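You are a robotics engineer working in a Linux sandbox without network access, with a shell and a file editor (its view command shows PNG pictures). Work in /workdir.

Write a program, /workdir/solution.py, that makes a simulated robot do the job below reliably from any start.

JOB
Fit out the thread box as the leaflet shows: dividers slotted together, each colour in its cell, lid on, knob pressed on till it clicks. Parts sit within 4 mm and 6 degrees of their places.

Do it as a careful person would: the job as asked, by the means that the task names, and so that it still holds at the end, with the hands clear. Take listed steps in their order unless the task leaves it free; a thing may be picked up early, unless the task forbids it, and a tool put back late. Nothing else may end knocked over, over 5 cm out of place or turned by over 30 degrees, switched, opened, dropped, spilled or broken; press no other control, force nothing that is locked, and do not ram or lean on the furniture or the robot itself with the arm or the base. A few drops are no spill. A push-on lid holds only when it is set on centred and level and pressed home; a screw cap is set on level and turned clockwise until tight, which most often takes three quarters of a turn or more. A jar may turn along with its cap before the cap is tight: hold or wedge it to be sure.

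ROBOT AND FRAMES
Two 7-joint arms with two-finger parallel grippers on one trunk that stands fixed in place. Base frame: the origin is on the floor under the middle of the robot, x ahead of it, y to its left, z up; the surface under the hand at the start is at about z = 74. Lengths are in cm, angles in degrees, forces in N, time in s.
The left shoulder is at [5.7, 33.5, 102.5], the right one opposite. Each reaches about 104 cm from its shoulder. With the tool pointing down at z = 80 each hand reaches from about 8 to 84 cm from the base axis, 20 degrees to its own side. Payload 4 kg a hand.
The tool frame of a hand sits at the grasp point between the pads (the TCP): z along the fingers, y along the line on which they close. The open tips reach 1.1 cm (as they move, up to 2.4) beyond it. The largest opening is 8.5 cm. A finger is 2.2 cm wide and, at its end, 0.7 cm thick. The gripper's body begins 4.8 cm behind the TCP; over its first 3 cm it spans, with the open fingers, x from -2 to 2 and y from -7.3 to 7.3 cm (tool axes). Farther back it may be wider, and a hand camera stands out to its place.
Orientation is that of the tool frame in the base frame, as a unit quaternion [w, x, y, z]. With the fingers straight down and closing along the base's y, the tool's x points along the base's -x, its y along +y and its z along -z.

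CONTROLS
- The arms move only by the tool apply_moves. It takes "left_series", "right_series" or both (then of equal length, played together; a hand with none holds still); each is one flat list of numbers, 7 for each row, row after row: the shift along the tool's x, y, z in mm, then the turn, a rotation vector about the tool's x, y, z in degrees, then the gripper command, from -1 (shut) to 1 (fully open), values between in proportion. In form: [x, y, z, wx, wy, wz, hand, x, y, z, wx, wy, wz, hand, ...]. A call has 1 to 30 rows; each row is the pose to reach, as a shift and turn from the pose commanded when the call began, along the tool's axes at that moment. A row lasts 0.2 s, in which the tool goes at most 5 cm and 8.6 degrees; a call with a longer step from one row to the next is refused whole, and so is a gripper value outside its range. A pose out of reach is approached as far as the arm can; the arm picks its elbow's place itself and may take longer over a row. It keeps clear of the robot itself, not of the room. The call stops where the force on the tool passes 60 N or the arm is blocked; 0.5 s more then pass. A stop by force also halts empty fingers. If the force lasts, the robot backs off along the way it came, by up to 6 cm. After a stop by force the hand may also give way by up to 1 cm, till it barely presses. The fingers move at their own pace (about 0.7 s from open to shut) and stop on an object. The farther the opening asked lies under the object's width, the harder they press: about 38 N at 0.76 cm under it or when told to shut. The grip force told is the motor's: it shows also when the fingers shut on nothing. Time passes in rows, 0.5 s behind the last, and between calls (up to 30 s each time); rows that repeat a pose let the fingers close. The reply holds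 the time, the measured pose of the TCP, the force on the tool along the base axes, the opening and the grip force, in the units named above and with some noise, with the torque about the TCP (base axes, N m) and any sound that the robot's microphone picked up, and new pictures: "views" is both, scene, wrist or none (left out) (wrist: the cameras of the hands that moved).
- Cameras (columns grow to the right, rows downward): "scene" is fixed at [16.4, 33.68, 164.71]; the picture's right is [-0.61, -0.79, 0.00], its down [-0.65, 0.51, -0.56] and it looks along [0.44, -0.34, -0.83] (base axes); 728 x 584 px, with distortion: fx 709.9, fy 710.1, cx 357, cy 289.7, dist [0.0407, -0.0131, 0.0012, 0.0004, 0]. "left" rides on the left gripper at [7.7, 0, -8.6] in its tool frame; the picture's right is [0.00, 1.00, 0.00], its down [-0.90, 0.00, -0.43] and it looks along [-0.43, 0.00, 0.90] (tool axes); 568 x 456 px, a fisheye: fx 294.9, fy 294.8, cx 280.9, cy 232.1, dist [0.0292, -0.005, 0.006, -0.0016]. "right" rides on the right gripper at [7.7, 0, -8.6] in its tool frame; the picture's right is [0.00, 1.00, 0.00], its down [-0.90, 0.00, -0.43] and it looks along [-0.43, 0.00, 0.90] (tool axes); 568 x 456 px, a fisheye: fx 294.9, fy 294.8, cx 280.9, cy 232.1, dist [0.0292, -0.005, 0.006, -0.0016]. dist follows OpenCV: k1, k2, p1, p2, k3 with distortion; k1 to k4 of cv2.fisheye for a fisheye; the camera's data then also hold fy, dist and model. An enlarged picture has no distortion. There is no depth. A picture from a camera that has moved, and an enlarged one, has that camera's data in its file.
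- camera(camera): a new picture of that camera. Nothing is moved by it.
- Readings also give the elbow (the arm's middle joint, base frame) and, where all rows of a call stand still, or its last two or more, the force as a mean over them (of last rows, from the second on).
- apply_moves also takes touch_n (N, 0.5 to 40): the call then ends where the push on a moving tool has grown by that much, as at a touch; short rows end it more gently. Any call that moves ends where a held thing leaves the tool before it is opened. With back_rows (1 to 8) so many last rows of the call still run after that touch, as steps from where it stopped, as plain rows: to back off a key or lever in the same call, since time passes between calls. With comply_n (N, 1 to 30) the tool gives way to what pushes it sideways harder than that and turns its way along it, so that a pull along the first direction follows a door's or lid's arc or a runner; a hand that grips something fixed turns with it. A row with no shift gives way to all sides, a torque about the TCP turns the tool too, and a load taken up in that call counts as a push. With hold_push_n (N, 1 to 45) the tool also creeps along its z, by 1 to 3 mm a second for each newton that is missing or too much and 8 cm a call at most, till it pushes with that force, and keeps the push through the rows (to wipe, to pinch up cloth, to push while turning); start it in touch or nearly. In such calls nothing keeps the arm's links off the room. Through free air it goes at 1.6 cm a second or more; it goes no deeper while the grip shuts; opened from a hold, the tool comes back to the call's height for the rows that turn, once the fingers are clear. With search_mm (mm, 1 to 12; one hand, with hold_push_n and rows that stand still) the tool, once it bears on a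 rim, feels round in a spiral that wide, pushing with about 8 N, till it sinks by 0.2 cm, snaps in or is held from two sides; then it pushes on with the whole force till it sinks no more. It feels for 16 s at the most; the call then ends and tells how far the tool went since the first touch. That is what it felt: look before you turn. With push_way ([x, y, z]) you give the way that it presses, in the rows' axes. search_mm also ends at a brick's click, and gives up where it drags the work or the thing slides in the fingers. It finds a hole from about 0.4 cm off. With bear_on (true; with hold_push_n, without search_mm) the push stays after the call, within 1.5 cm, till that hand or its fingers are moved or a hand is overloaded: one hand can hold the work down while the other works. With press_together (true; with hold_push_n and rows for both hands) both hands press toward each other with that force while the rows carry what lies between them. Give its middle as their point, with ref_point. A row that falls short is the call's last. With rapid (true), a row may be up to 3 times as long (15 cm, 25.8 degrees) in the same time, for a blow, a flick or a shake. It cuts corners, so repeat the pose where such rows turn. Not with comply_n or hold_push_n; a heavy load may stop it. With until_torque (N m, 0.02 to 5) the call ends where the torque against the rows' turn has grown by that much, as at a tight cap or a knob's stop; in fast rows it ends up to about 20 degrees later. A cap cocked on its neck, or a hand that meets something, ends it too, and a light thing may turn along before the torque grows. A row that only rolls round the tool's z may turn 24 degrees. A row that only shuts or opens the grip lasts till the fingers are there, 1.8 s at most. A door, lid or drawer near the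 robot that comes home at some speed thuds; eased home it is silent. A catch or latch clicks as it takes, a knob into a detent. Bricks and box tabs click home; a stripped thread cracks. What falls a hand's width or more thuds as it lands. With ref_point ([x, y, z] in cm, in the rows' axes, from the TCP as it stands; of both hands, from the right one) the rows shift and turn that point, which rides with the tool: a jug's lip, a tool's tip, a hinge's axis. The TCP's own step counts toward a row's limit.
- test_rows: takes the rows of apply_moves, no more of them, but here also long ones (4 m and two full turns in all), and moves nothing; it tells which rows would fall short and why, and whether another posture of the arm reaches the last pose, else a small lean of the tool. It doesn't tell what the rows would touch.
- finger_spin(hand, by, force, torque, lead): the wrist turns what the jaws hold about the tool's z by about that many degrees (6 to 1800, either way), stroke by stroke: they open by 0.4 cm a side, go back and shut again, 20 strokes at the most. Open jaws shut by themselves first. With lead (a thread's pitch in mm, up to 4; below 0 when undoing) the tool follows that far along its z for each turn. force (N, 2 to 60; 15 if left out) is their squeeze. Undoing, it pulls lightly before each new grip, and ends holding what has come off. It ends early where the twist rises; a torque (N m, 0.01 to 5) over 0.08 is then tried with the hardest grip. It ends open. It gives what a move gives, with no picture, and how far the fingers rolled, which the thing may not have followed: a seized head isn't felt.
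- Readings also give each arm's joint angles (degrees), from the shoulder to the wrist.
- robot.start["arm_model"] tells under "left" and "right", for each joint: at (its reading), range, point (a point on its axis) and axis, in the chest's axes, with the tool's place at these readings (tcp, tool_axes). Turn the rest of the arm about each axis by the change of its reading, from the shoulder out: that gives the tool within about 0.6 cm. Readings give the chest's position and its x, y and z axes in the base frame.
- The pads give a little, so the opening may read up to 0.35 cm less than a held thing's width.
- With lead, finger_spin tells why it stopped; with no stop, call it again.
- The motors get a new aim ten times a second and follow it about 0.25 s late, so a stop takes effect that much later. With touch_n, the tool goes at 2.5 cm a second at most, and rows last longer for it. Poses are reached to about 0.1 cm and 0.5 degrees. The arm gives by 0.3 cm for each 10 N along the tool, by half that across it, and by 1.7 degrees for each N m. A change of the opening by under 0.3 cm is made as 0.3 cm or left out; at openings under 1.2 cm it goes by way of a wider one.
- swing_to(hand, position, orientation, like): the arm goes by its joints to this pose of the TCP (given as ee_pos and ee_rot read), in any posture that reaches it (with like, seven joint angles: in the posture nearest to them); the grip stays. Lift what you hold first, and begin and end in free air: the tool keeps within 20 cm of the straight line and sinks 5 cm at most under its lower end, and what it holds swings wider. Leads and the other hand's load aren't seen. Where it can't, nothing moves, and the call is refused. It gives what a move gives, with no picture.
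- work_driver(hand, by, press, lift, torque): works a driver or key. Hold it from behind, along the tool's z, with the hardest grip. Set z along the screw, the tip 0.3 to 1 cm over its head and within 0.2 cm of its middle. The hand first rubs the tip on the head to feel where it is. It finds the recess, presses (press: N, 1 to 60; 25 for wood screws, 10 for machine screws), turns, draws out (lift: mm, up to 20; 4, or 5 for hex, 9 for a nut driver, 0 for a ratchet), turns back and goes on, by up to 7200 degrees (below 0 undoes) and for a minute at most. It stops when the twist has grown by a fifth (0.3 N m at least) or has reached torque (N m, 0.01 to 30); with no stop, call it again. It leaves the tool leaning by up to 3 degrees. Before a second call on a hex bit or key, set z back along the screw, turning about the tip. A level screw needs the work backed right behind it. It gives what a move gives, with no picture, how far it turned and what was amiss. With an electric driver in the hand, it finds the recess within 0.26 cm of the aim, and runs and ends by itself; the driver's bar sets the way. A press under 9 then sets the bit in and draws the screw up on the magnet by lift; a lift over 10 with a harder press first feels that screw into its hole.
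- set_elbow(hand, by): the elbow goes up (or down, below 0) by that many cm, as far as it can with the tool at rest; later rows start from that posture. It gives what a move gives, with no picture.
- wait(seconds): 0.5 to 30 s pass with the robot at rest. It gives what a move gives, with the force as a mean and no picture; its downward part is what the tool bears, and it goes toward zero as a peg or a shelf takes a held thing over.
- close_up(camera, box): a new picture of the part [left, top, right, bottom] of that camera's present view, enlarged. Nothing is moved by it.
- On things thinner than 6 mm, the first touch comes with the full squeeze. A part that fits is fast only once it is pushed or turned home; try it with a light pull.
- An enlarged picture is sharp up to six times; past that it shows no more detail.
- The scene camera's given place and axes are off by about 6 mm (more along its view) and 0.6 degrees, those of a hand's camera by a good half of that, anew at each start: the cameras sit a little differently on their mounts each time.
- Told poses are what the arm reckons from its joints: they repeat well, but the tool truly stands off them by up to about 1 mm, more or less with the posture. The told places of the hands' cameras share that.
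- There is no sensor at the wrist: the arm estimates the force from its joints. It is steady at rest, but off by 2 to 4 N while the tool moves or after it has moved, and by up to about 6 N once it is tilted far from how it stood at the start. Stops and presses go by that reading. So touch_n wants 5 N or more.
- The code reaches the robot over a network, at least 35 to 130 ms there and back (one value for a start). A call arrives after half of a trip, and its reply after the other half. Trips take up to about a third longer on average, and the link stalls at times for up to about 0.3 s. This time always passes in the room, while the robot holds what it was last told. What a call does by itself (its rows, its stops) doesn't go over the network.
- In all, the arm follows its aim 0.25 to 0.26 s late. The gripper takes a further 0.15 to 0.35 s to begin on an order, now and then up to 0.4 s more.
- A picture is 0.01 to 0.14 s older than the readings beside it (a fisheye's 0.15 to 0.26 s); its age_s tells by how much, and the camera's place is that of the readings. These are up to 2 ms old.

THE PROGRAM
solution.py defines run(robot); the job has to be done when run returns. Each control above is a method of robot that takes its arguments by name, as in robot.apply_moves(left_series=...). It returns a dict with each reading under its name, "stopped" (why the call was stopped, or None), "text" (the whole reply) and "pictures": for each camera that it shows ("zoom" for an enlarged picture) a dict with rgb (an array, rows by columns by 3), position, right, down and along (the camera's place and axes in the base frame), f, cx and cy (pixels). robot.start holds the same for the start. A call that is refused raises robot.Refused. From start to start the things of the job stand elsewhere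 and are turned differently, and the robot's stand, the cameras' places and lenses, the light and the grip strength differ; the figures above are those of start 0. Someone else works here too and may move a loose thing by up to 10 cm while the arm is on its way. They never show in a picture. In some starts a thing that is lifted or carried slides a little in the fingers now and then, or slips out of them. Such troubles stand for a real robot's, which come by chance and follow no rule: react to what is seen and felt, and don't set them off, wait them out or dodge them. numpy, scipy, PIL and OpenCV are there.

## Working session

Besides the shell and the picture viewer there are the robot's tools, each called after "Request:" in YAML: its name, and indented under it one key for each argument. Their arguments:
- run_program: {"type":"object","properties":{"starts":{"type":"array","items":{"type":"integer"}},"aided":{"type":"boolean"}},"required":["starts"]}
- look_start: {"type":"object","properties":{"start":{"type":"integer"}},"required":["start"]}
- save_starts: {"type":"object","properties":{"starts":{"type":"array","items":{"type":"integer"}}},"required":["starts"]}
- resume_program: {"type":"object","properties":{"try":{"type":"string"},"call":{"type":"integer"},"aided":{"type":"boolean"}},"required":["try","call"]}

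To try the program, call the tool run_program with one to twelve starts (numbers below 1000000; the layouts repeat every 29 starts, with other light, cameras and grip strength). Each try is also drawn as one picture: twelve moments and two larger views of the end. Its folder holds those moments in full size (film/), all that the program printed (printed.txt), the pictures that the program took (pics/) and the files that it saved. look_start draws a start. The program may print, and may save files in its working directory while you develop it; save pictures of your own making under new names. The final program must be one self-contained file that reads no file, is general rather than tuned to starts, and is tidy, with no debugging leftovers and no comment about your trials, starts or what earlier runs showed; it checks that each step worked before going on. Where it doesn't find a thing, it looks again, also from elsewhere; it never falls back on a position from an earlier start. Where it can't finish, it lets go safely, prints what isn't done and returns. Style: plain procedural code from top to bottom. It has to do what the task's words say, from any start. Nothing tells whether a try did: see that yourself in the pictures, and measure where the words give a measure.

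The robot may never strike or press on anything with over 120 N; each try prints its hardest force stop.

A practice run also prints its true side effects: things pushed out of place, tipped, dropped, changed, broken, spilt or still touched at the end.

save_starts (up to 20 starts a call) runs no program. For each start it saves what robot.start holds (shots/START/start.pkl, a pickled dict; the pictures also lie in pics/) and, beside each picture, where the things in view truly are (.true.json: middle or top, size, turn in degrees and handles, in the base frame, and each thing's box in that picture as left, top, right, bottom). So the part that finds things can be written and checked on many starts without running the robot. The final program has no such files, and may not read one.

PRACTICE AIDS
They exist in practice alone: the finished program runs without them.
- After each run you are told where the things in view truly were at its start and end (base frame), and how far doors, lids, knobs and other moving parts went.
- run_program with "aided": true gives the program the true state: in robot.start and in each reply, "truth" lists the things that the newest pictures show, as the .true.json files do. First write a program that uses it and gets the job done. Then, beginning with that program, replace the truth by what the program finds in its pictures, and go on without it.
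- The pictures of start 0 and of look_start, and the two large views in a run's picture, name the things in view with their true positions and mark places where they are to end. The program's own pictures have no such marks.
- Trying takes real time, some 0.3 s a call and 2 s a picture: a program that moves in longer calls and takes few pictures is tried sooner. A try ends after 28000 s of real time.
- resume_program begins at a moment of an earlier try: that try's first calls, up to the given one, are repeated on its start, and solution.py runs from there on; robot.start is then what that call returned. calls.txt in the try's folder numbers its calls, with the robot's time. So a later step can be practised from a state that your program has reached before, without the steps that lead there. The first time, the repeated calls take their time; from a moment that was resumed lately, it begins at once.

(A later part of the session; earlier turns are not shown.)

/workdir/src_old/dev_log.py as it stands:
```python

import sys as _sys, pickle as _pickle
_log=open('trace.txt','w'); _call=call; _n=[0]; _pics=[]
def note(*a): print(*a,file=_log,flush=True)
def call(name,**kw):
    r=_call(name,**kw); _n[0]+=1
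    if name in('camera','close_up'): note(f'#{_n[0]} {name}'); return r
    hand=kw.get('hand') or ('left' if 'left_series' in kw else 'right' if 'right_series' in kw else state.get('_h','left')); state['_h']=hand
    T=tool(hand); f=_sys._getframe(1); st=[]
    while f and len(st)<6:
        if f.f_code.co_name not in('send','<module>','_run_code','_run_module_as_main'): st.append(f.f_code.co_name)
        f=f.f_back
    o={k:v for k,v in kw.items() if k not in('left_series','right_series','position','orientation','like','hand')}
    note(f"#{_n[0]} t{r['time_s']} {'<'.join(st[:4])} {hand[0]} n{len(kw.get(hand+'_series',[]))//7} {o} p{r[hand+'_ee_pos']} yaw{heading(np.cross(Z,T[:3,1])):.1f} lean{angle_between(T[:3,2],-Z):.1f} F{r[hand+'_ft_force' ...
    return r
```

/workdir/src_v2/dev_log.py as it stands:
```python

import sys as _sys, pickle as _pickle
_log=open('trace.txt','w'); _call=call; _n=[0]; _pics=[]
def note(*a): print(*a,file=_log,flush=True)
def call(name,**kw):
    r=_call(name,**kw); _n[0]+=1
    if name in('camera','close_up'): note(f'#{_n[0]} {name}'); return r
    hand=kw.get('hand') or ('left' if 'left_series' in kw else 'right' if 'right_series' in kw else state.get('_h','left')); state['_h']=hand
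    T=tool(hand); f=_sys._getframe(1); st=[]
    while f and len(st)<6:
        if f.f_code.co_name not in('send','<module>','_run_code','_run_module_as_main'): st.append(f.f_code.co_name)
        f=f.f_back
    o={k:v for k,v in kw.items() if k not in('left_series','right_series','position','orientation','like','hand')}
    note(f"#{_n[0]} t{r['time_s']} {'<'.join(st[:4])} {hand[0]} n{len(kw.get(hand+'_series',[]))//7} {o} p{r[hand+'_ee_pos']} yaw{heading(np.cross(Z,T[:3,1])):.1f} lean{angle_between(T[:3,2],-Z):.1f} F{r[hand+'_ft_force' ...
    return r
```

```bash
cd /workdir; cat src/e_find.py src/f_plan.py
```

```text
# ---------------------------------------------------------------- telling things by their colour
# A tint is (log red/green, log blue/green, log brightness), taken relative to the wood of the box's floor.

THREAD = {"red": (0.89, 0.17, -0.6), "orange": (0.45, -0.51, -0.3), "yellow": (0.05, -0.92, -0.2),
          "green": (-0.88, -0.31, -0.6), "blue": (-0.71, 0.84, -0.5), "purple": (0.32, 1.07, -0.5),
          "pink": (0.35, 0.5, 0.0), "white": (-0.12, 0.21, 0.2), "black": (-0.16, 0.34, -1.1)}
TINT = {"box": (0.2, -0.3), "lid": (-0.4, 0.46), "knob": (0.22, -0.22), "divider": (-0.09, 0.19)}


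def tints(picture, points):
    red, green, blue = np.log(sample(picture["rgb"], project(picture, points)) + 4).T
    return np.stack([red - green, blue - green, (red + green + blue) / 3], 1) - state["wood"][picture["hand"]]


def patch_tint(picture, thing, points, normals, others):
    """The tint of a patch of the thing's surface, as far as it faces the camera; NaN where it doesn't show."""
    points, normals = carry(thing["pose"], points), normals @ thing["pose"][:3, :3].T
    facing = np.sum(unit(eye_of(picture) - points) * normals, 1)
    points = points[(facing > 0.35) & (facing + normals[:, 2] > 0.4 + 0.9 * (normals[:, 2].max() > 0.5))]
    if len(points):
        points = points[seen(picture, points, solids_of([thing] + [other for other in others if other is not thing]))]
    return np.median(tints(picture, points), 0) if len(points) > 2 else np.full(3, np.nan)


def round_patch(ends, sides):
    """Points and normals on a round thing: rings on its ends as (radius, z), and bands round it as (radius, z)."""
    rings = [(circle(radius, z, 16), Z * np.sign(z)) for radius, z in ends] + [(circle(radius, z, 24), None) for radius, z in sides]
    normals = [np.cross(ring[:, 3:], Z) if normal is None else np.tile(normal, (len(ring), 1)) for ring, normal in rings]
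    return np.vstack([ring[:, :3] for ring, _ in rings]), np.vstack(normals)


def tint_of(thing, pictures, others):
    """A thing's tint over all pictures; a reel's brightness is counted against its own wooden rim."""
    if thing["kind"] == "reel":
        patches = [round_patch([(0.8, 2.9), (0.8, -2.9)], [(1.6, z) for z in (-1.5, -0.5, 0.5, 1.5)]),
                   round_patch([(1.58, 2.9), (1.58, -2.9)], [(1.75, 2.73), (1.75, -2.73)])]
    elif thing["kind"] == "knob":
        patches = [round_patch([(0.8, 1.03), (0.95, -0.12), (0.45, -1.1)], [(1.14, 0.3), (1.14, 0.6)])]
    elif thing["kind"] == "divider":
        faces = grid([-7, -6, -5, -4, -1, 0, 1, 4, 5, 6, 7], [0.2, -0.2], [-1.3, 0, 1.3])
        patches = [(faces, np.sign(faces * Y))]
    else:
        band = oblong(7.9, 7.9, 4.5) if thing["kind"] == "box" else oblong(8.3, 8.3, 6.45)
        patches = [(band[:, :3], np.cross(Z, band[:, 3:]) if thing["kind"] == "box" else np.tile(Z, (len(band), 1)))]
    found = np.array([[patch_tint(picture, thing, *patch, others) for patch in patches] for picture in pictures])
    found = found[:, 0] - found[:, -1] * [0, 0, 1]
    found = found[np.isfinite(found).all(1)]
    return np.median(found, 0) if len(found) else np.full(3, 9.0)


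def tint_misfit(name, tint):
    if name in THREAD:
        return np.linalg.norm((tint - THREAD[name]) * [1, 1, 0.35])
    return (3 if "divider" in name else 2) * np.linalg.norm(tint[:2] - TINT[kind_of(name)])


def learn_wood(pictures):
    """Take the box's floor as the reference for each camera's colours."""
    box = state["things"]["box"]
    floor = grid(range(-6, 7, 2), range(-6, 7, 2), [2])
    for hand in SIDE:
        found = np.array([patch_tint(picture, box, floor, np.tile(Z, (len(floor), 1)), []) for picture in pictures if picture["hand"] == hand])
        if np.isfinite(found).any():
            state["wood"][hand] = state["wood"][hand] + np.nanmedian(found, 0)


def label_marks(pictures, box):
    """For each good view of the box's front: how clearly a dark blue plate ends on both sides where the label would."""
    marks = []
    for picture in pictures:
        patches = [grid(side * np.array(xs), [-9.5], [0.7, 1, 1.3]) for side in (1, -1) for xs in ((2.5, 2.8, 3.1), (3.9, 4.2, 4.5))]
        normals = np.tile(-Y, (9, 1))
        found = np.array([patch_tint(picture, box, patch, normals, state["things"].values()) for patch in patches])
        if np.isfinite(found).all():
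            marks.append(((found[0::2] - found[1::2]) @ [-1, 1, -0.5]).min())
    return marks


def map_ground(pictures):
    """The height of the ground on a centimetre grid: the green table, or else a board."""
    xs, ys = (np.arange(a, b) for a, b in zip(*AREA))
    points, votes = grid(xs, ys, [TABLE + BOARD / 2]), 0
    for picture in pictures:
        shown = seen(picture, points, solids_of(state["things"].values()))
        votes = votes + shown * np.where(tints(picture, points)[:, 0] < -0.25, 1, -0.7)
    table = cv2.erode((votes > 0).reshape(len(xs), len(ys)).astype(np.uint8), np.ones((3, 3)))
    state["ground"] = TABLE + BOARD * (1.0 - table)


def ground_at(points):
    row, column = np.clip(np.rint(points[:, :2] - AREA[0]), 0, np.array(state["ground"].shape) - 1).astype(int).T
    return state["ground"][row, column]


# ---------------------------------------------------------------- finding things

RESTING = np.array([0.5, 0.5, 0.02, 0.1, 0.1, 3])        # play of a thing that rests on a known floor
UPRIGHT = np.array([0.8, 0.8, 0.5, 1.6, 1.6, 3])         # of one that stands at some height
LOOSE = np.array([0.8, 0.8, 0.5, 8, 8, 8])               # of one that may lie anyhow
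AREA = (28, -62), (92, 62)
FLOORS = TABLE, TABLE + BOARD, TABLE + 2, TABLE + 5.6    # table, boards, the box's floor, the dividers' tops
DIVIDERS = ["first lower divider", "second lower divider", "first upper divider", "second upper divider"]
NAMES = ["box", "lid", *THREAD, *DIVIDERS, "knob"]
CLEAR = {"box": 0.24, "lid": 0.3, "reel": 0.24, "divider": 0.2, "knob": 0.18}     # least evidence for a thing
RESTS = {"box": {0: 0}, "lid": {}, "reel": {0: 2.9, 90: 1.75, 180: 2.9},          # tilt at rest: height over the floor
         "knob": {0: 1.1, 60: 1.1, 90: 1.2, 180: 1.05}, "divider": {0: 1.8, 90: 0.2, 180: 1.8}}


def kind_of(name):
    return "reel" if name in THREAD else name.split()[-1]


def tipped(yaw, tilt):
    return turn(Z * yaw) @ turn(Y * tilt)


def tilt_of(thing):
    return angle_between(thing["pose"][:3, 2], Z)


def stands(thing):
    tilt = tilt_of(thing)
    return tilt < 8 or (tilt > 172 and thing["kind"] != "knob")


def guesses(kind, lying, pictures, low, high, floor):
    """Rough poses in which a thing of this kind may stand, or lie, on a floor of that height within the bounds."""
    def peaks(z, outline, yaws, number, **options):
        found = scan(pictures, low, high, floor + z, outline, yaws, **options)
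        solids = solids_of(state["things"].values())
        return [peak for peak in found[:80] if not solids or distance_to(solids, np.array([[*peak[:2], floor + z - 0.3]]))[0] > 0.6][:number]

    if kind in ("box", "lid"):
        z, inner, outer = (5.6, 7.9, 8.3) if kind == "box" else (6.4, 7.6, 9)
        rim = np.vstack([oblong(inner, inner, 0, 0.3), oblong(outer, outer, 0, 0.3)])
        return [frame((x, y, floor), tipped(yaw + quarter, 0)) for x, y, yaw in peaks(z, rim, range(0, 90, 2), 2, step=0.25)
                for quarter in ((0, 90) if kind == "box" else (0,))]
    if kind == "divider" and lying:
        return [frame((x, y, floor + 0.2), turn(Z * (yaw + half)) @ turn(X * 90))
                for x, y, yaw in peaks(0.4, oblong(7.8, 1.8, 0, 0.15), range(0, 180, 2), 4) for half in (0, 180)]
    if kind == "divider":
        beyond = line((8.2, 0.2, 0), (10.5, 0.2, 0), 0.15)[:, [0, 1, 2, 4, 3, 5]]      # crosswise: the strip must end
        strip = np.vstack([oblong(7.8, 0.2, 0, 0.15), mirrored(np.vstack([beyond, line((7.8, 0, 0), (7.8, 0.2, 0), 0.04)]), X, Y)])
        return [frame((x, y, floor + 1.8), tipped(yaw, flip))
                for x, y, yaw in peaks(3.6, strip, np.arange(0, 180, 1.5), 14) for flip in (0, 180)]
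    if kind == "reel" and lying:
        return [frame((x, y, floor + z), tipped(yaw, tilt))
                for x, y, yaw in peaks(2, oblong(2.7, 1.7, 0, 0.2), range(0, 180, 10), 8, step=0.2, blur=1.3)
                for z, tilt in ((1.75, 90), (3.2, 45), (3.2, 135))]
    if kind == "reel":
        end = np.vstack([circle(1.42, 0, 48), circle(1.75, 0, 24)])
        return [frame((x, y, floor + 2.9)) for x, y, _ in peaks(5.8, end, [0], 11, step=0.12)]
    attitudes = [(0, 0)] + lying * ([(0, 180)] + [(yaw, tilt) for yaw in range(0, 360, 45) for tilt in (60, 90)])
    return [frame((x, y, floor + 1.1), tipped(*attitude))
            for x, y, _ in peaks(1.4, circle(1.22, 0, 40), [0], 3 if lying else 6, step=0.12) for attitude in attitudes]


def settle(thing):
    """Where a thing nearly rests on one of the floors, put it exactly so and narrow its play."""
    tilt, axis, small = tilt_of(thing), thing["pose"][:3, 2], thing["kind"] == "knob"
    for (rest, height), floor in itertools.product(RESTS[thing["kind"]].items(), FLOORS):
        if abs(tilt - rest) < (14 if small else 5) and abs(place(thing)[2] - height - floor) < 0.3:
            upright = turn(unit(np.cross(Z, axis)) * (rest - tilt)) @ thing["pose"][:3, :3]
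            thing.update(pose=frame((*place(thing)[:2], floor + height), upright), play=RESTING)
            return


def candidates(kind, lying, pictures, low, high, floors):
    """Things of this kind that the pictures show besides the known ones, the clearest first."""
    known, found = list(state["things"].values()), []
    for floor in floors:
        for pose in guesses(kind, lying, pictures, low, high, floor):
            thing = dict(kind=kind, pose=pose, play=UPRIGHT if kind == "lid" else LOOSE if lying else RESTING)
            fit([thing], pictures, known, searches=(1, 0.5, 0.3, 0, 0) if lying else (0.6, 0.3, 0))
            settle(thing)
            fit([thing], pictures, known, searches=(0,))
            thing["evidence"] = evidence(thing, pictures, known)
            if thing["evidence"] > CLEAR[kind] and place(thing)[2] > TABLE - 0.3:
                found.append(thing)
    return sorted(found, key=lambda thing: -thing["evidence"])


def overlap(thing, others):
    """Whether the thing's core lies in one of the others."""
    reach = {"reel": 1.5 * Z, "divider": 6 * X, "knob": 0.4 * Z}.get(thing["kind"], 8.1 * X + 4 * Z)
    core = carry(thing["pose"], [reach, 0 * reach, -reach] if thing["kind"] not in ("box", "lid") else [reach])
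    return bool(others) and distance_to(solids_of(others), core).min() < 0.4


def misfit(name, thing, pictures):
    """How badly a found thing suits the name, by its colour and by which way up a divider stands."""
    if "tint" not in thing:
        thing["tint"] = tint_of(thing, pictures, state["things"].values())
    wrong_way_up = "divider" in name and stands(thing) and (tilt_of(thing) < 90) != ("lower" in name)
    return tint_misfit(name, thing["tint"]) + wrong_way_up


def search(names, pictures, low, high, floors, attitudes=(False, True)):
    """Look for the named things that are not known yet, standing or else lying, and note those that are found."""
    things = state["things"]
    for kind, lying in itertools.product(dict.fromkeys(map(kind_of, names)), attitudes):
        wanted = [name for name in names if name not in things and kind_of(name) == kind]
        if not wanted or (lying and kind in ("box", "lid")):
            continue
        found = []
        for thing in candidates(kind, lying, pictures, low, high, floors[:1] if kind == "box" else floors):
            if not overlap(thing, found + list(things.values())) and min(misfit(name, thing, pictures) for name in wanted) < 0.5:
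                found.append(thing)
        costs = np.array([[min(misfit(name, thing, pictures), 1) - 2 * thing["evidence"] for thing in found] for name in wanted])
        for row, column in zip(*linear_sum_assignment(costs)):
            if misfit(wanted[row], found[column], pictures) < 0.5:
                things[wanted[row]] = found[column]


def calibrate(pictures):
    """Learn from the box, the lid and the reels how the cameras sit on their mounts and how they show colours."""
    things = state["things"]
    boxes = [dict(kind="box", pose=pose, play=RESTING) for pose in guesses("box", False, pictures, *AREA, TABLE)[::2]]
    if boxes:
        fit([min(boxes, key=lambda box: misfit("box", box, pictures) > 0.6)], pictures, searches=(0.9, 0.5, 0.3, 0), mounts=True)
    search(["box"], pictures, *AREA, FLOORS[:1])
    if "box" not in things:
        return
    learn_wood(pictures)
    search(["lid", *THREAD], pictures, *AREA, FLOORS[:2])
    for name in THREAD.keys() & things.keys():
        things[name]["play"] = UPRIGHT if stands(things[name]) else LOOSE
    for _ in range(2):
        fit(list(things.values()), pictures, searches=(0.4, 0.2, 0, 0), mounts=True)
        for thing in things.values():
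            settle(thing)


# ---------------------------------------------------------------- where things belong, and how to take them there

ORDER = [*DIVIDERS, *THREAD, "lid", "knob"]
WIDTH = {"divider": 0.4, "reel": 3.5, "lid": 0.5, "knob": 2.4}       # where the fingers hold it
SPINS = range(0, 360, 15)
ENTRY = 4.3                                                          # so far over its place a load is clear of the box


def places_of(name):
    """The poses that count as a thing's place: in the box, seen with its label in front, or on the lid."""
    if name == "knob":
        return [state["things"]["lid"]["pose"] @ frame(7.6 * Z, turn(Z * spin)) for spin in SPINS]
    if name == "lid":
        poses = [frame(2 * Z, turn(Z * spin)) for spin in range(0, 360, 90)]
    elif name in THREAD:
        row, column = divmod(list(THREAD).index(name), 3)
        poses = [frame((5.4 * (column - 1), 5.4 * (1 - row), 4.9), tipped(spin, flip)) for spin in SPINS for flip in (0, 180)]
    else:
        side = 2.7 if "first" in name else -2.7
        poses = [frame((0, side, 3.8), tipped(spin, 0)) if "lower" in name else frame((side, 0, 3.8), tipped(spin + 90, 180))
                 for spin in (0, 180)]
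    return [state["things"]["box"]["pose"] @ pose for pose in poses]


def nearest_pose(poses, to):
    return max(poses, key=lambda pose: np.sum(pose[:3, :3] * to[:3, :3]))


def in_place(name):
    thing = state["things"][name]
    off = inverse(nearest_pose(places_of(name), thing["pose"])) @ thing["pose"]
    askew = angle_between(off[:3, 2], Z) if thing["kind"] in ("reel", "knob") else np.linalg.norm(turn_vector(off[:3, :3]))
    return np.linalg.norm(off[:3, 3]) < 0.34 and askew < 5


def spare_places(thing, tilts):
    """Poses with these tilts on free parts of the table, where a thing can be set down to be gripped anew."""
    spots = grid(range(38, 60, 2), range(-44, 45, 2), [TABLE])
    others = solids_of(other for other in state["things"].values() if other is not thing)
    level = np.all([ground_at(spots + rim) == TABLE for rim in circle(2.5, 0, 8)[:, :3]], 0)
    merit = np.minimum(distance_to(others, spots + 2 * Z), 13) - 0.15 * np.linalg.norm(spots - place(thing), axis=1) - 99 * ~level
    poses = []
    for _ in range(3):
        spot = spots[merit.argmax()]
        merit[np.linalg.norm(spots - spot, axis=1) < 9] = -999
        poses += [frame(spot + RESTS[thing["kind"]][abs(tilt)] * Z, tipped(spin, tilt)) for spin in range(0, 360, 30) for tilt in tilts]
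    return poses


def next_places(name):
    """Lists of poses to bring a thing to next, the best first: its place, a quarter turn nearer upright, or just into the open."""
    thing = state["things"][name]
    if stands(thing):
        return [places_of(name)]
    if thing["kind"] == "reel":
        return [spare_places(thing, (0, 180)), spare_places(thing, (90, -90))]
    if tilt_of(thing) > 125:
        return [[shifted(pose, 0.25 * Z) for pose in spare_places(thing, (90, -90))], spare_places(thing, (180,))]
    return [spare_places(thing, (0,)), spare_places(thing, (60, -60))]


def grip_at(tips, R, width):
    return frame(tips - R[:, 2] * tip_reach(width), R)


def divider_grips(pose):
    """By the middle of its top edge; a hand that has to lean tips the divider over its bottom edge as it shuts."""
    for end, pitch, roll in itertools.product((0, 180), range(-45, 50, 5), range(-24, 25, 4)):
        foot = frame(pose[:3, 3] - 1.8 * Z, turn(Z * (heading(pose[:3, 0]) + end)))
        leaning = foot @ frame(R=turn(X * roll))
        grip = leaning @ grip_at(3.6 * Z + 1.6 * aim(0, pitch)[:, 2], aim(0, pitch), 0.4)
        yield grip, leaning @ inverse(foot) @ pose, 2 + 0.07 * abs(roll), (roll / 10) ** 2 + (pitch / 35) ** 2


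def lid_grips(pose):
    """By its peg, with the fingers' lowest corner just over the window."""
    for yaw, pitch in itertools.product(SPINS, range(-25, 26, 5)):
        R = aim(yaw, pitch)
        tips = carry(pose, (6.58 + 0.5 * np.sin(np.radians(abs(pitch)))) * Z) + 0.6 * np.sign(pitch) * R[:, 0]
        yield grip_at(tips, R, 0.5), pose, 2.0, (pitch / 12) ** 2


def round_grips(thing):
    """Across the axis of a reel or the knob: from any side when it stands, else from either end."""
    pose, upright = thing["pose"], min(tilt_of(thing), 180 - tilt_of(thing)) < 8
    axis = pose[:3, 2] * (-1 if thing["kind"] == "reel" and pose[2, 2] < 0 else 1)
    if thing["kind"] == "knob":
        choices = [(along, depth, aside, 4 * (0.55 - depth) + abs(aside))
                   for along, depth in ((0.45, 0.55), (0.45, 0.35), (0.15, 0.25)) for aside in (-0.3, 0, 0.3)]
    elif upright:
        choices = [(1.9, 0.8, 0, 0), (2.3, 0.7, 0, 0.6), (2.5, 0.5, 0, 2)]
    else:
        choices = [(along, 0.7, 0, 0) for along in (-1.4, 0, 1.4)]
    yaws = SPINS if upright else heading(axis) + np.array([0, 180])
    for yaw, pitch, (along, depth, aside, cost) in itertools.product(yaws, (-45, -30, -15, 0, 15, 30, 45, 60), choices):
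        R = aim(yaw, pitch)
        grip = grip_at(place(thing) + along * axis + R @ (aside, 0, depth), R, WIDTH[thing["kind"]])
        square = unit(np.cross(R[:, 1], pose[:3, 2]))
        gripped = frame(place(thing), np.stack([square, np.cross(pose[:3, 2], square), pose[:3, 2]], 1))
        yield grip, gripped, WIDTH[thing["kind"]] + 1.5, cost + (pitch / 35) ** 2


def hand_line(T):
    return carry(T, np.outer((0, -10, -20, -30), Z))


def reach_cost(hand, T, alone=False):
    """The arm's strain at T and a little above it; inf where it can't get, or comes near the wall or the other hand."""
    apart = np.linalg.norm(hand_line(T)[:, None] - hand_line(tool(OTHER[hand])), axis=-1).min()
    if (apart < 16 and not alone) or carry(T, hand_points(8.5))[:, 1].min() < state["wall"]:
        return np.inf
    camera_low = max(-0.5 - T[2, 0], 0)
    return max(posture(hand, T)[1], posture(hand, shifted(T, ENTRY * Z))[1]) + 30 * camera_low ** 2


def room_cost(T, openings, obstacles):
    """Grows as the hand comes near the obstacles; inf where it would touch them or the ground."""
    local = np.vstack([hand_points(round(opening, 1)) for opening in openings])
    points, allowance = carry(T, local), 0.05 * np.maximum(-local[:, 2], 0)
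    low = points[:, 2] < TABLE + 13
    points, allowance = points[low], allowance[low]
    near = [solid for solid in obstacles if np.linalg.norm(solid[0][:3, 3] - T[:3, 3]) < 15 + solid[1].max()]
    room = (distance_to(near, points) - allowance).min() if near else 9
    floor = (points[:, 2] - ground_at(points) - allowance).min()
    return (0.6 / room) ** 2 + 0.15 / floor if room > 0.1 and floor > 0.1 else np.inf


def pose_costs(hand, thing):
    """A function that tells how hard a tool pose is for this hand, with the thing between fingers that open so far."""
    obstacles, known = solids_of(other for other in state["things"].values() if other is not thing), {}

    def cost(T, opening):
        key = (np.rint(T[:3] * 20 + 0.123).astype(int).tobytes(), opening)
        if key not in known:
            known[key] = reach_cost(hand, T) if T[2, 2] < -0.4 else np.inf
            if np.isfinite(known[key]):
                known[key] += room_cost(T, (WIDTH[thing["kind"]], opening), obstacles)
        return known[key]
    return cost


def best_goal(cost, thing, hold, goals, start):
    """The cost of the easiest of the goal poses for a thing held like this by a tool now at start, and that pose."""
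    ends = [goal @ inverse(hold) for goal in goals]
    costs = [cost(end, WIDTH[thing["kind"]] + 0.9) + 0.2 * np.linalg.norm(end[:3, 0] - start[:3, 0]) for end in ends]
    return min(costs), goals[np.argmin(costs)]


def plan_carry(hand, thing, goals):
    """The easiest way for this hand to take the thing and set it down in one of the goal poses; its cost is inf if there is none."""
    kind, cost = thing["kind"], pose_costs(hand, thing)
    grips = divider_grips(thing["pose"]) if kind == "divider" else lid_grips(thing["pose"]) if kind == "lid" else round_grips(thing)
    grips = sorted(((extra + cost(grip, opening), grip, pose, opening) for grip, pose, opening, extra in grips), key=lambda g: g[0])
    best = dict(cost=np.inf)
    for first, grip, pose, opening in grips:
        if first >= best["cost"]:
            break
        hold = inverse(grip) @ pose
        total = first + best_goal(cost, thing, hold, goals, grip)[0]
        if total < best["cost"]:
            best = dict(cost=total, hand=hand, thing=thing, grip=inverse(thing["pose"]) @ grip, hold=hold, opening=opening, goals=goals)
    return best


def viewpoint(hand, eye, target, alone=False):
    """The easiest tool pose with the camera at eye and the target well in its picture, or None."""
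    poses = [frame(eye - R @ LENS[:3, 3], R) for R in (aim(*angles) for angles in grid(SPINS, range(-30, 46, 15)))]
    askance = [angle_between(carry(inverse(T @ LENS), target), (0, -0.1, 1)) for T in poses]
    costs = [reach_cost(hand, T, alone) + (angle / 15) ** 2 if angle < 35 else np.inf for T, angle in zip(poses, askance)]
    return poses[np.argmin(costs)] if min(costs) < 12 else None
```

```bash
cd /workdir; cat src/g_look.py src/h_job.py src/dev_log.py
```

```text
# ---------------------------------------------------------------- getting about and looking

VIEWS = [((60, 12, 108), -80, 0), ((42, 10, 106), 0, 25), ((64, 8, 108), -20, 25),       # the left camera's place, yaw and pitch
         ((70, 32, 108), 0, 25), ((46, 38, 108), 0, 25), ((58, 32, 108), 75, 15)]
VIEW_SHIFTS = [(0, 0, 0), (-3, 4, -4), (3, -3, -3)]


def is_held(thing):
    return bool(state["load"]) and state["load"]["thing"] is thing


def aloft(hand, T):
    """T, raised till the hand and its load pass over everything."""
    points, load = hand_points(round(state["opening"][hand], 1)), state["load"]
    if load and load["hand"] == hand:
        points = np.vstack([points, carry(load["hold"], SHAPES[load["thing"]["kind"]]["edges"][:, :3])])
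    tops = [carry(thing["pose"], SHAPES[thing["kind"]]["edges"][:, :3])[:, 2].max() for thing in state["things"].values() if not is_held(thing)]
    return shifted(T, Z * max(max([TABLE + 7.2, *tops]) + 1.4 - carry(T, points)[:, 2].min(), 0))


def expect_free(stopped):
    load = state["load"]
    if load and gap(load["hand"]) < 0.4 * WIDTH[load["thing"]["kind"]]:
        state["load"] = None
        state["things"].pop(load["name"])
        raise Setback(f"the {load['name']} slipped out of the fingers")
    if stopped:
        raise Setback(stopped)


def rise(hand):
    clear = aloft(hand, tool(hand))
    if clear[2, 3] > tool(hand)[2, 3] + 0.3:
        expect_free(move(hand, clear, step=1.5))


def travel(hand, goal):
    """Rise clear of everything and go to the pose goal, or to just above it."""
    rise(hand)
    goal = aloft(hand, goal)
    if not np.allclose(goal, tool(hand), atol=[0.02, 0.02, 0.02, 0.3]):
        expect_free(move(hand, goal, rest=1, detour=functools.partial(aloft, hand)))


def open_wide(hand):
    rise(hand)
    if state["opening"][hand] < 8.5:
        set_opening(hand, 8.5)


def parking(hand):
    return frame((44, 31 * SIDE[hand], 102), aim(0))


def photo(hand):
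    return picture_from(call("camera", camera=hand)["pictures"][hand], hand)


def watch_box(hand):
    """Take the idle hand out of the way, to where its camera sees the box and what is held over it from the side."""
    box = place(state["things"]["box"])
    pose = viewpoint(hand, box + (-20, 29 * SIDE[hand], 30), box + 8 * Z, alone=True)
    open_wide(hand)
    travel(hand, parking(hand) if pose is None else pose)


def look_from(eyes, target):
    """Pictures of the target from those of the eyes that the hand on its side can reach."""
    hand, pictures = near_hand(np.mean([target, *eyes], 0)), []
    watch_box(OTHER[hand])
    open_wide(hand)
    for eye in eyes:
        pose = viewpoint(hand, eye, target) if eye[0] < 82 else None
        if pose is not None:
            travel(hand, pose)
            pictures.append(photo(hand))
    return pictures


def near_hand(point):
    return "left" if point[1] > place(state["things"]["box"])[1] else "right"


def survey(shift):
    """Pictures of the whole table, by the hands that are free."""
    pictures = []
    for hand in sorted(SIDE, key=lambda hand: tool(hand)[2, 3]):
        travel(hand, parking(hand))
    for hand, side in SIDE.items():
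        if not (state["load"] and state["load"]["hand"] == hand):
            open_wide(hand)
            for eye, yaw, pitch in VIEWS:
                R = aim(side * yaw, pitch)
                travel(hand, frame(np.add(eye, shift) * (1, side, 1) - R @ LENS[:3, 3], R))
                pictures.append(photo(hand))
            travel(hand, parking(hand))
    return pictures


def contents():
    """The things in and on the box."""
    into_box = inverse(state["things"]["box"]["pose"])
    return {name: thing for name, thing in state["things"].items()
            if name != "box" and not is_held(thing) and abs(carry(into_box, place(thing))[:2]).max() < 8}


def move_box(pose):
    change = pose @ inverse(state["things"]["box"]["pose"])
    for thing in [state["things"]["box"], *contents().values()]:
        thing["pose"] = change @ thing["pose"]


def refit(name, pictures, play=None):
    """Bring what is known of a thing's pose up to date; False if the pictures don't show it there."""
    thing = state["things"][name]
    trial = dict(thing, play=thing["play"] if play is None else play)
    others = [other for other in state["things"].values() if other is not thing]
    fit([trial], pictures, others, searches=(0.7, 0.25, 0, 0))
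    if evidence(trial, pictures, others) < 0.8 * CLEAR[thing["kind"]]:
        return False
    settle(trial)
    if name == "box":
        move_box(trial["pose"])
    thing.update(trial)
    return True


def find_box_again(pictures):
    """Look for a box that has been shifted; what it holds has gone along with it."""
    things = state["things"]
    state["things"] = {}
    search(["box"], pictures, *AREA, FLOORS)
    found, state["things"] = state["things"].get("box"), things
    if not found:
        raise Setback("the box is not to be seen")
    move_box(nearest_pose([found["pose"], found["pose"] @ frame(R=turn(Z * 180))], things["box"]["pose"]))
    state["front_known"] = False


def take_stock(shift):
    """Survey the table: check the things that are known and look for the others."""
    things, pictures = state["things"], survey(shift)
    first = "box" not in things
    if first:
        calibrate(pictures)
        if "box" not in things:
            raise Setback("the box is not to be seen")
    elif not refit("box", pictures):
        find_box_again(pictures)
    covered = "lid" in contents()
    doubted = [name for name in things if not is_held(things[name]) and not (covered and name in ORDER[:-2] and in_place(name))]
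    lost = [name for name in doubted if name != "box" and not refit(name, pictures)]
    hidden_in_place = {name: things[name] for name in lost if name in DIVIDERS and in_place(name)}
    for name in lost:
        del things[name]
    search(NAMES, pictures, *AREA, FLOORS[:2])
    search(NAMES, pictures, place(things["box"])[:2] - 12, place(things["box"])[:2] + 12, FLOORS[2:])
    things.update({name: thing for name, thing in hidden_in_place.items() if name not in things})
    if first:
        map_ground(pictures)
        state["wall"] = min(place(thing)[1] - 9 * (thing["kind"] == "lid") for thing in things.values()) - 11
        for pair in (DIVIDERS[:2], DIVIDERS[2:]):
            if all(name in things for name in pair):
                things.update(zip(pair, sorted((things[name] for name in pair), key=lambda thing: place(thing)[0])))


def find_front():
    """Turn the box's frame so that its front is the side with the label."""
    box = state["things"]["box"]
    options = [dict(box, pose=box["pose"] @ frame(R=turn(Z * half))) for half in (0, 180)]
    pictures = []
    for aside in (0, 8, -8):
        for option in options:
            eye, label = carry(option["pose"], [(aside, -25, 24), (0, -9.5, 1)])
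            pictures += look_from([eye], label) if eye[0] < 82 else []
        front, back = (max(label_marks(pictures, option), default=0.45) for option in options)
        if abs(front - back) > 0.3:
            box["pose"], state["front_known"] = options[int(back > front)]["pose"], True
            return
    raise Setback("the box's label is not to be seen")


def inspect(name):
    """Make out how a small or tumbled thing lies, from close by on several sides."""
    things = state["things"]
    middle = place(things[name])
    pictures = look_from([middle + turn(Z * bearing) @ (8, 0, 21) for bearing in (60, 180, 300)], middle)
    if len(pictures) > 1:
        floors = [floor for floor in FLOORS if 0 < middle[2] - floor < 4]
        del things[name]
        search([name], pictures, middle[:2] - 5, middle[:2] + 5, floors, attitudes=[True])
    if name not in things:
        raise Setback(f"the {name} is no longer where it was")


# ---------------------------------------------------------------- the job

IN_HAND = np.array([0.6, 0.05, 0.6, 1, 8, 1])            # play of a held thing, along the tool's axes
TOUCH = {"divider": 12, "reel": 8, "lid": 10, "knob": 7}     # force at which a thing counts as set down


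def lower(hand, goal, touch):
    """Go down to the pose goal till something is touched; how far above it the hand has stopped."""
    move(hand, goal, step=0.45, touch_n=touch)
    expect_free(None)
    return tool(hand)[2, 3] - goal[2, 3]


def make_plan(name):
    thing = state["things"][name]
    hand = near_hand(place(thing))
    for hand in (hand, OTHER[hand]):
        watch_box(OTHER[hand])
        plans = []
        for goals in next_places(name):
            plans.append(plan_carry(hand, thing, goals))
            if plans[-1]["cost"] < 6:
                break
        plan = min(plans, key=lambda plan: plan["cost"])
        if np.isfinite(plan["cost"]):
            return dict(plan, name=name, final=stands(thing))
    raise Setback(f"no hand can get at the {name}")


def take(name):
    """Pick a thing up, looking at it from above and once more just before the fingers go round it."""
    things = state["things"]
    if name == "knob" or not stands(things[name]):
        inspect(name)
    plan = make_plan(name)
    hand, thing = plan["hand"], plan["thing"]
    rise(hand)
    set_opening(hand, plan["opening"])
    travel(hand, thing["pose"] @ plan["grip"])
    pictures = [photo(hand)]
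    if not refit(name, pictures):
        raise Setback(f"the {name} is no longer where it was")
    if lower(hand, shifted(thing["pose"] @ plan["grip"], 2.4 * Z), 8) > 0.4 or not refit(name, [photo(hand)]):
        raise Setback(f"the {name} is no longer where it was")
    grip = thing["pose"] @ plan["grip"]
    move(hand, shifted(grip, 2.2 * Z))
    if lower(hand, grip, 8) > 0.25:
        raise Setback(f"the fingers met something at the {name}")
    set_opening(hand, 0)
    if not 0.45 * WIDTH[thing["kind"]] < gap(hand) < WIDTH[thing["kind"]] + 0.3:
        set_opening(hand, plan["opening"])
        raise Setback(f"the fingers missed the {name}")
    state["load"] = plan
    rise(hand)


def refit_hold(pictures):
    """See how the load sits between the fingers now."""
    load = state["load"]
    thing, T = load["thing"], tool(load["hand"])
    others = [other for other in state["things"].values() if other is not thing]
    trial = dict(thing, play=IN_HAND, axes=T[:3, :3])
    fit([trial], pictures, others, searches=(0.6, 0.25, 0, 0))
    if evidence(trial, pictures, others) > 0.6 * CLEAR[thing["kind"]]:
        thing["pose"], load["hold"] = trial["pose"], inverse(T) @ trial["pose"]


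def end_pose():
    """The tool pose that puts the load where it is to go."""
    load = state["load"]
    hand, thing = load["hand"], load["thing"]
    goals = places_of(load["name"]) if load["final"] else load["goals"]
    return best_goal(pose_costs(hand, thing), thing, load["hold"], goals, tool(hand))[1] @ inverse(load["hold"])


def put():
    """Set the load down, aiming by both cameras, and check where it has ended."""
    load = state["load"]
    hand, name, thing = load["hand"], load["name"], load["thing"]
    base = "lid" if name == "knob" else "box"
    watch_box(OTHER[hand])
    for _ in range(5):
        travel(hand, end_pose())
        pictures = [photo(hand), photo(OTHER[hand])]
        expect_free(None)
        if load["final"] and not refit(base, pictures):
            raise Setback(f"the {base} is no longer where it was")
        refit_hold(pictures)
        end = end_pose()
        if np.allclose(end[:3, :3], tool(hand)[:3, :3], atol=0.2) and np.allclose(end[:2, 3], tool(hand)[:2, 3], atol=2.5):
            entry = shifted(end, Z * (ENTRY if load["final"] and name != "knob" else 1.5))
            if lower(hand, entry, 8) < 0.4 and lower(hand, shifted(end, -0.15 * Z), TOUCH[thing["kind"]]) < 0.45:
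                break
    else:
        raise Setback(f"the {name} does not go down into its place")
    state["load"] = None
    set_opening(hand, gap(hand) + 1.1)
    rise(hand)
    pictures = [photo(hand), photo(OTHER[hand])]
    if not ((not load["final"] or refit(base, pictures)) and refit(name, pictures, UPRIGHT if load["final"] else LOOSE)):
        raise Setback(f"the {name} is not where it was set down")


def check_contents():
    """Look into the full box from two sides before it is shut."""
    middle = place(state["things"]["box"]) + 6 * Z
    pictures = look_from([middle + (-7, 7, 22), middle + (-7, -5, 22)], middle)
    if pictures and not all([refit(name, pictures) for name in ("box", *THREAD)]):
        raise Setback("something in the box has moved")


def press_knob():
    """Press on the knob with the shut fingers till it clicks."""
    knob = state["things"]["knob"]
    top, options = carry(knob["pose"], 1.03 * Z), []
    for hand, yaw, pitch in itertools.product(SIDE, SPINS, range(-25, 26, 5)):
        R = aim(yaw, pitch)
        T = grip_at(top + R @ (0.9 * np.sign(pitch), 0, 0), R, 0)
        options.append((reach_cost(hand, T) + (pitch / 10) ** 2, hand, T))
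    _, hand, T = min(options, key=lambda option: option[0])
    rise(hand)
    set_opening(hand, 0)
    travel(hand, T)
    lower(hand, shifted(T, -0.3 * Z), 6)
    for force in (27, 34):
        send(hand, [tool(hand)] * 10, hold_push_n=force, push_way=(-T[2, :3]).tolist())
        if "snap" in state["reply"]["text"]:
            state["clicked"] = True
            break
    move(hand, shifted(tool(hand), 5 * Z), step=1)
    if not (refit("knob", [photo(hand), photo(OTHER[hand])], UPRIGHT) and state["clicked"]):
        raise Setback("the knob has not clicked on")


def not_done():
    things = state["things"]
    for number, name in enumerate(ORDER):
        if name not in things or "box" not in things or is_held(things[name]) or not in_place(name):
            return ORDER[number:]
    return []


def next_step():
    """Do the next thing that the leaflet asks for."""
    left = not_done()
    if state["load"]:
        put()
    elif not state["front_known"]:
        find_front()
    elif not left:
        press_knob()
    elif left[0] not in state["things"]:
        raise Setback(f"the {left[0]} is not to be seen")
    elif left[0] == "lid" and not state["contents_checked"]:
        state["contents_checked"] = True
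        check_contents()
    else:
        take(left[0])


def run(robot):
    start_state(robot)
    for hand in SIDE:
        swing(hand, parking(hand))
    setbacks, look_anew = 0, True
    for _ in range(90):
        if setbacks > 5 or (state["clicked"] and not not_done()):
            break
        try:
            if look_anew:
                take_stock(VIEW_SHIFTS[setbacks % len(VIEW_SHIFTS)])
            look_anew = False
            next_step()
        except Setback as setback:
            print(f"Setback: {setback}.")
            setbacks, look_anew = setbacks + 1, True
    for hand in sorted(SIDE, key=lambda hand: tool(hand)[2, 3]):
        travel(hand, parking(hand))
    left = not_done() + ["pressing the knob on"] * (not state["clicked"])
    print("Not done: " + ", ".join(left) + "." if left else "The thread box is fitted out.")

import sys as _sys, pickle as _pickle, time as _time, traceback as _tb
np.set_printoptions(precision=2,suppress=True,linewidth=250)
_log=open('trace.txt','w'); _call=call; _n=[0]; _truth={}; _rec=[]
def note(*a): print(*a,file=_log,flush=True)
def call(name,**kw):
    r=_call(name,**kw); _n[0]+=1
    if name=='camera':
        if r.get('truth') is not None: _truth[kw['camera']]=(_n[0],r['truth'])
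        return r
    hand=kw.get('hand') or ('left' if 'left_series' in kw else 'right' if 'right_series' in kw else state.get('_h','left')); state['_h']=hand
    T=tool(hand); f=_sys._getframe(1); st=[]
    while f and len(st)<6:
        if f.f_code.co_name not in('send','move','w','<module>','run','next_step','_run_code','_run_module_as_main'): st.append(f.f_code.co_name)
        f=f.f_back
    o={k:v for k,v in kw.items() if k not in('left_series','right_series','position','orientation','like','hand','push_way')}
    note(f"#{_n[0]} t{r['time_s']:.0f} {'<'.join(st[:2])} {hand[0]} n{len(kw.get(hand+'_series',[]))//7} {o or ''} p{r[hand+'_ee_pos']} y{heading(np.cross(Z,T[:3,1])):.0f}p{np.degrees(np.arcsin(T[2,0])):.0f}r{np.degrees(np.arcsin(T[2,1])):.0f} F{r[hand+'_ft_force']} g{gap(hand)} q{[round(v) for v in r[hand+'_joint angles']]}", r['stopped'] or '', ' '.join(l for l in r['text'].split('\n') if l and not l.startswith(('time_s','left','right','chest','stopped'))))
    return r
def _cmp(name,t):
    k=t['kind']; c=carry(t['pose'],(0,0,{'box':2.8,'lid':3.6}.get(k,0)))
    s=f"{name} {c} y{heading(t['pose'][:3,0]):.1f} t{tilt_of(t):.1f}"
    C=[(n,v) for n,tr in _truth.values() for v in tr if (name+' reel'==v['name'] if k=='reel' else k in v['name'] and not(k=='lid' and 'knob' in v['name']))]
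    if C:
        C=[x for x in C if x[0]>=_n[0]-1] or C
        n,v=min(C,key=lambda x:np.linalg.norm(c-x[1]['centre'])+(1e-3*(_n[0]-x[0])))
        s+=f" | err{c-v['centre']} y{v['yaw']} t{v['tilt']}"+(' OLD' if n<_n[0]-1 else '')
    return s
_photo=photo
def photo(hand):
    p=_photo(hand); p['n']=_n[0]
    _rec.append(dict(n=_n[0],hand=hand,reply={k:v for k,v in state['reply'].items() if k not in('pictures','text')},data={k:v for k,v in state['reply']['pictures'][hand].items() if k!='rgb'},
       state=_pickle.dumps({k:v for k,v in state.items() if k not in('robot','reply','ground')})))
    return p
_refit=refit
def refit(name,pictures,play=None):
    t=state['things'][name]; b=t['pose']; ok=_refit(name,pictures,play)
    if len(pictures)<5 or not ok: note('   refit',[p['n'] for p in pictures][:3],'OK' if ok else 'FAILED',f"ev{evidence(t,pictures,state['things'].values()):.2f} moved{np.linalg.norm(t['pose'][:3,3]-b[:3,3]):.2f}",_cmp(name,t))
    return ok
_rh=refit_hold
def refit_hold(pictures):
    L=state['load']; b=L['hold']; pre=_cmp(L['name'],L['thing']); e0=evidence(L['thing'],pictures,state['things'].values()); r=_rh(pictures)
    note('   hold',[p['n'] for p in pictures],f"ev{e0:.2f}>{evidence(L['thing'],pictures,state['things'].values()):.2f} d{L['hold'][:3,3]-b[:3,3]}{turn_vector(L['hold'][:3,:3]@b[:3,:3].T)} before",pre.split('|')[-1],'after',_cmp(L['name'],L['thing']))
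    return r
_ts=take_stock
def take_stock(*a):
    _ts(*a); note('STOCK',[n for n in NAMES if n not in state['things']],'missing; wall',state['wall'])
    for n,t in state['things'].items(): note('    ',_cmp(n,t),f"ev{t['evidence']:.2f}")
_mp=make_plan
def make_plan(name):
    p=_mp(name); note(f"PLAN {name} {p['hand']} cost {p['cost']:.1f} final {p['final']} from",_cmp(name,p['thing'])); return p
_lm=label_marks
def label_marks(*a):
    r=_lm(*a); note('   label',np.array(r)); return r
_S=Setback.__init__
def _si(self,*a): _S(self,*a); note('SETBACK',*a)
Setback.__init__=_si
_run=run
def run(robot):
    t0=_time.time()
    try: _run(robot)
    except Exception: note(_tb.format_exc()); print(_tb.format_exc()[-600:])
    note('END',round(_time.time()-t0),'s'); _pickle.dump(dict(rec=_rec,ground=state.get('ground')),open('rec.pkl','wb'))
```

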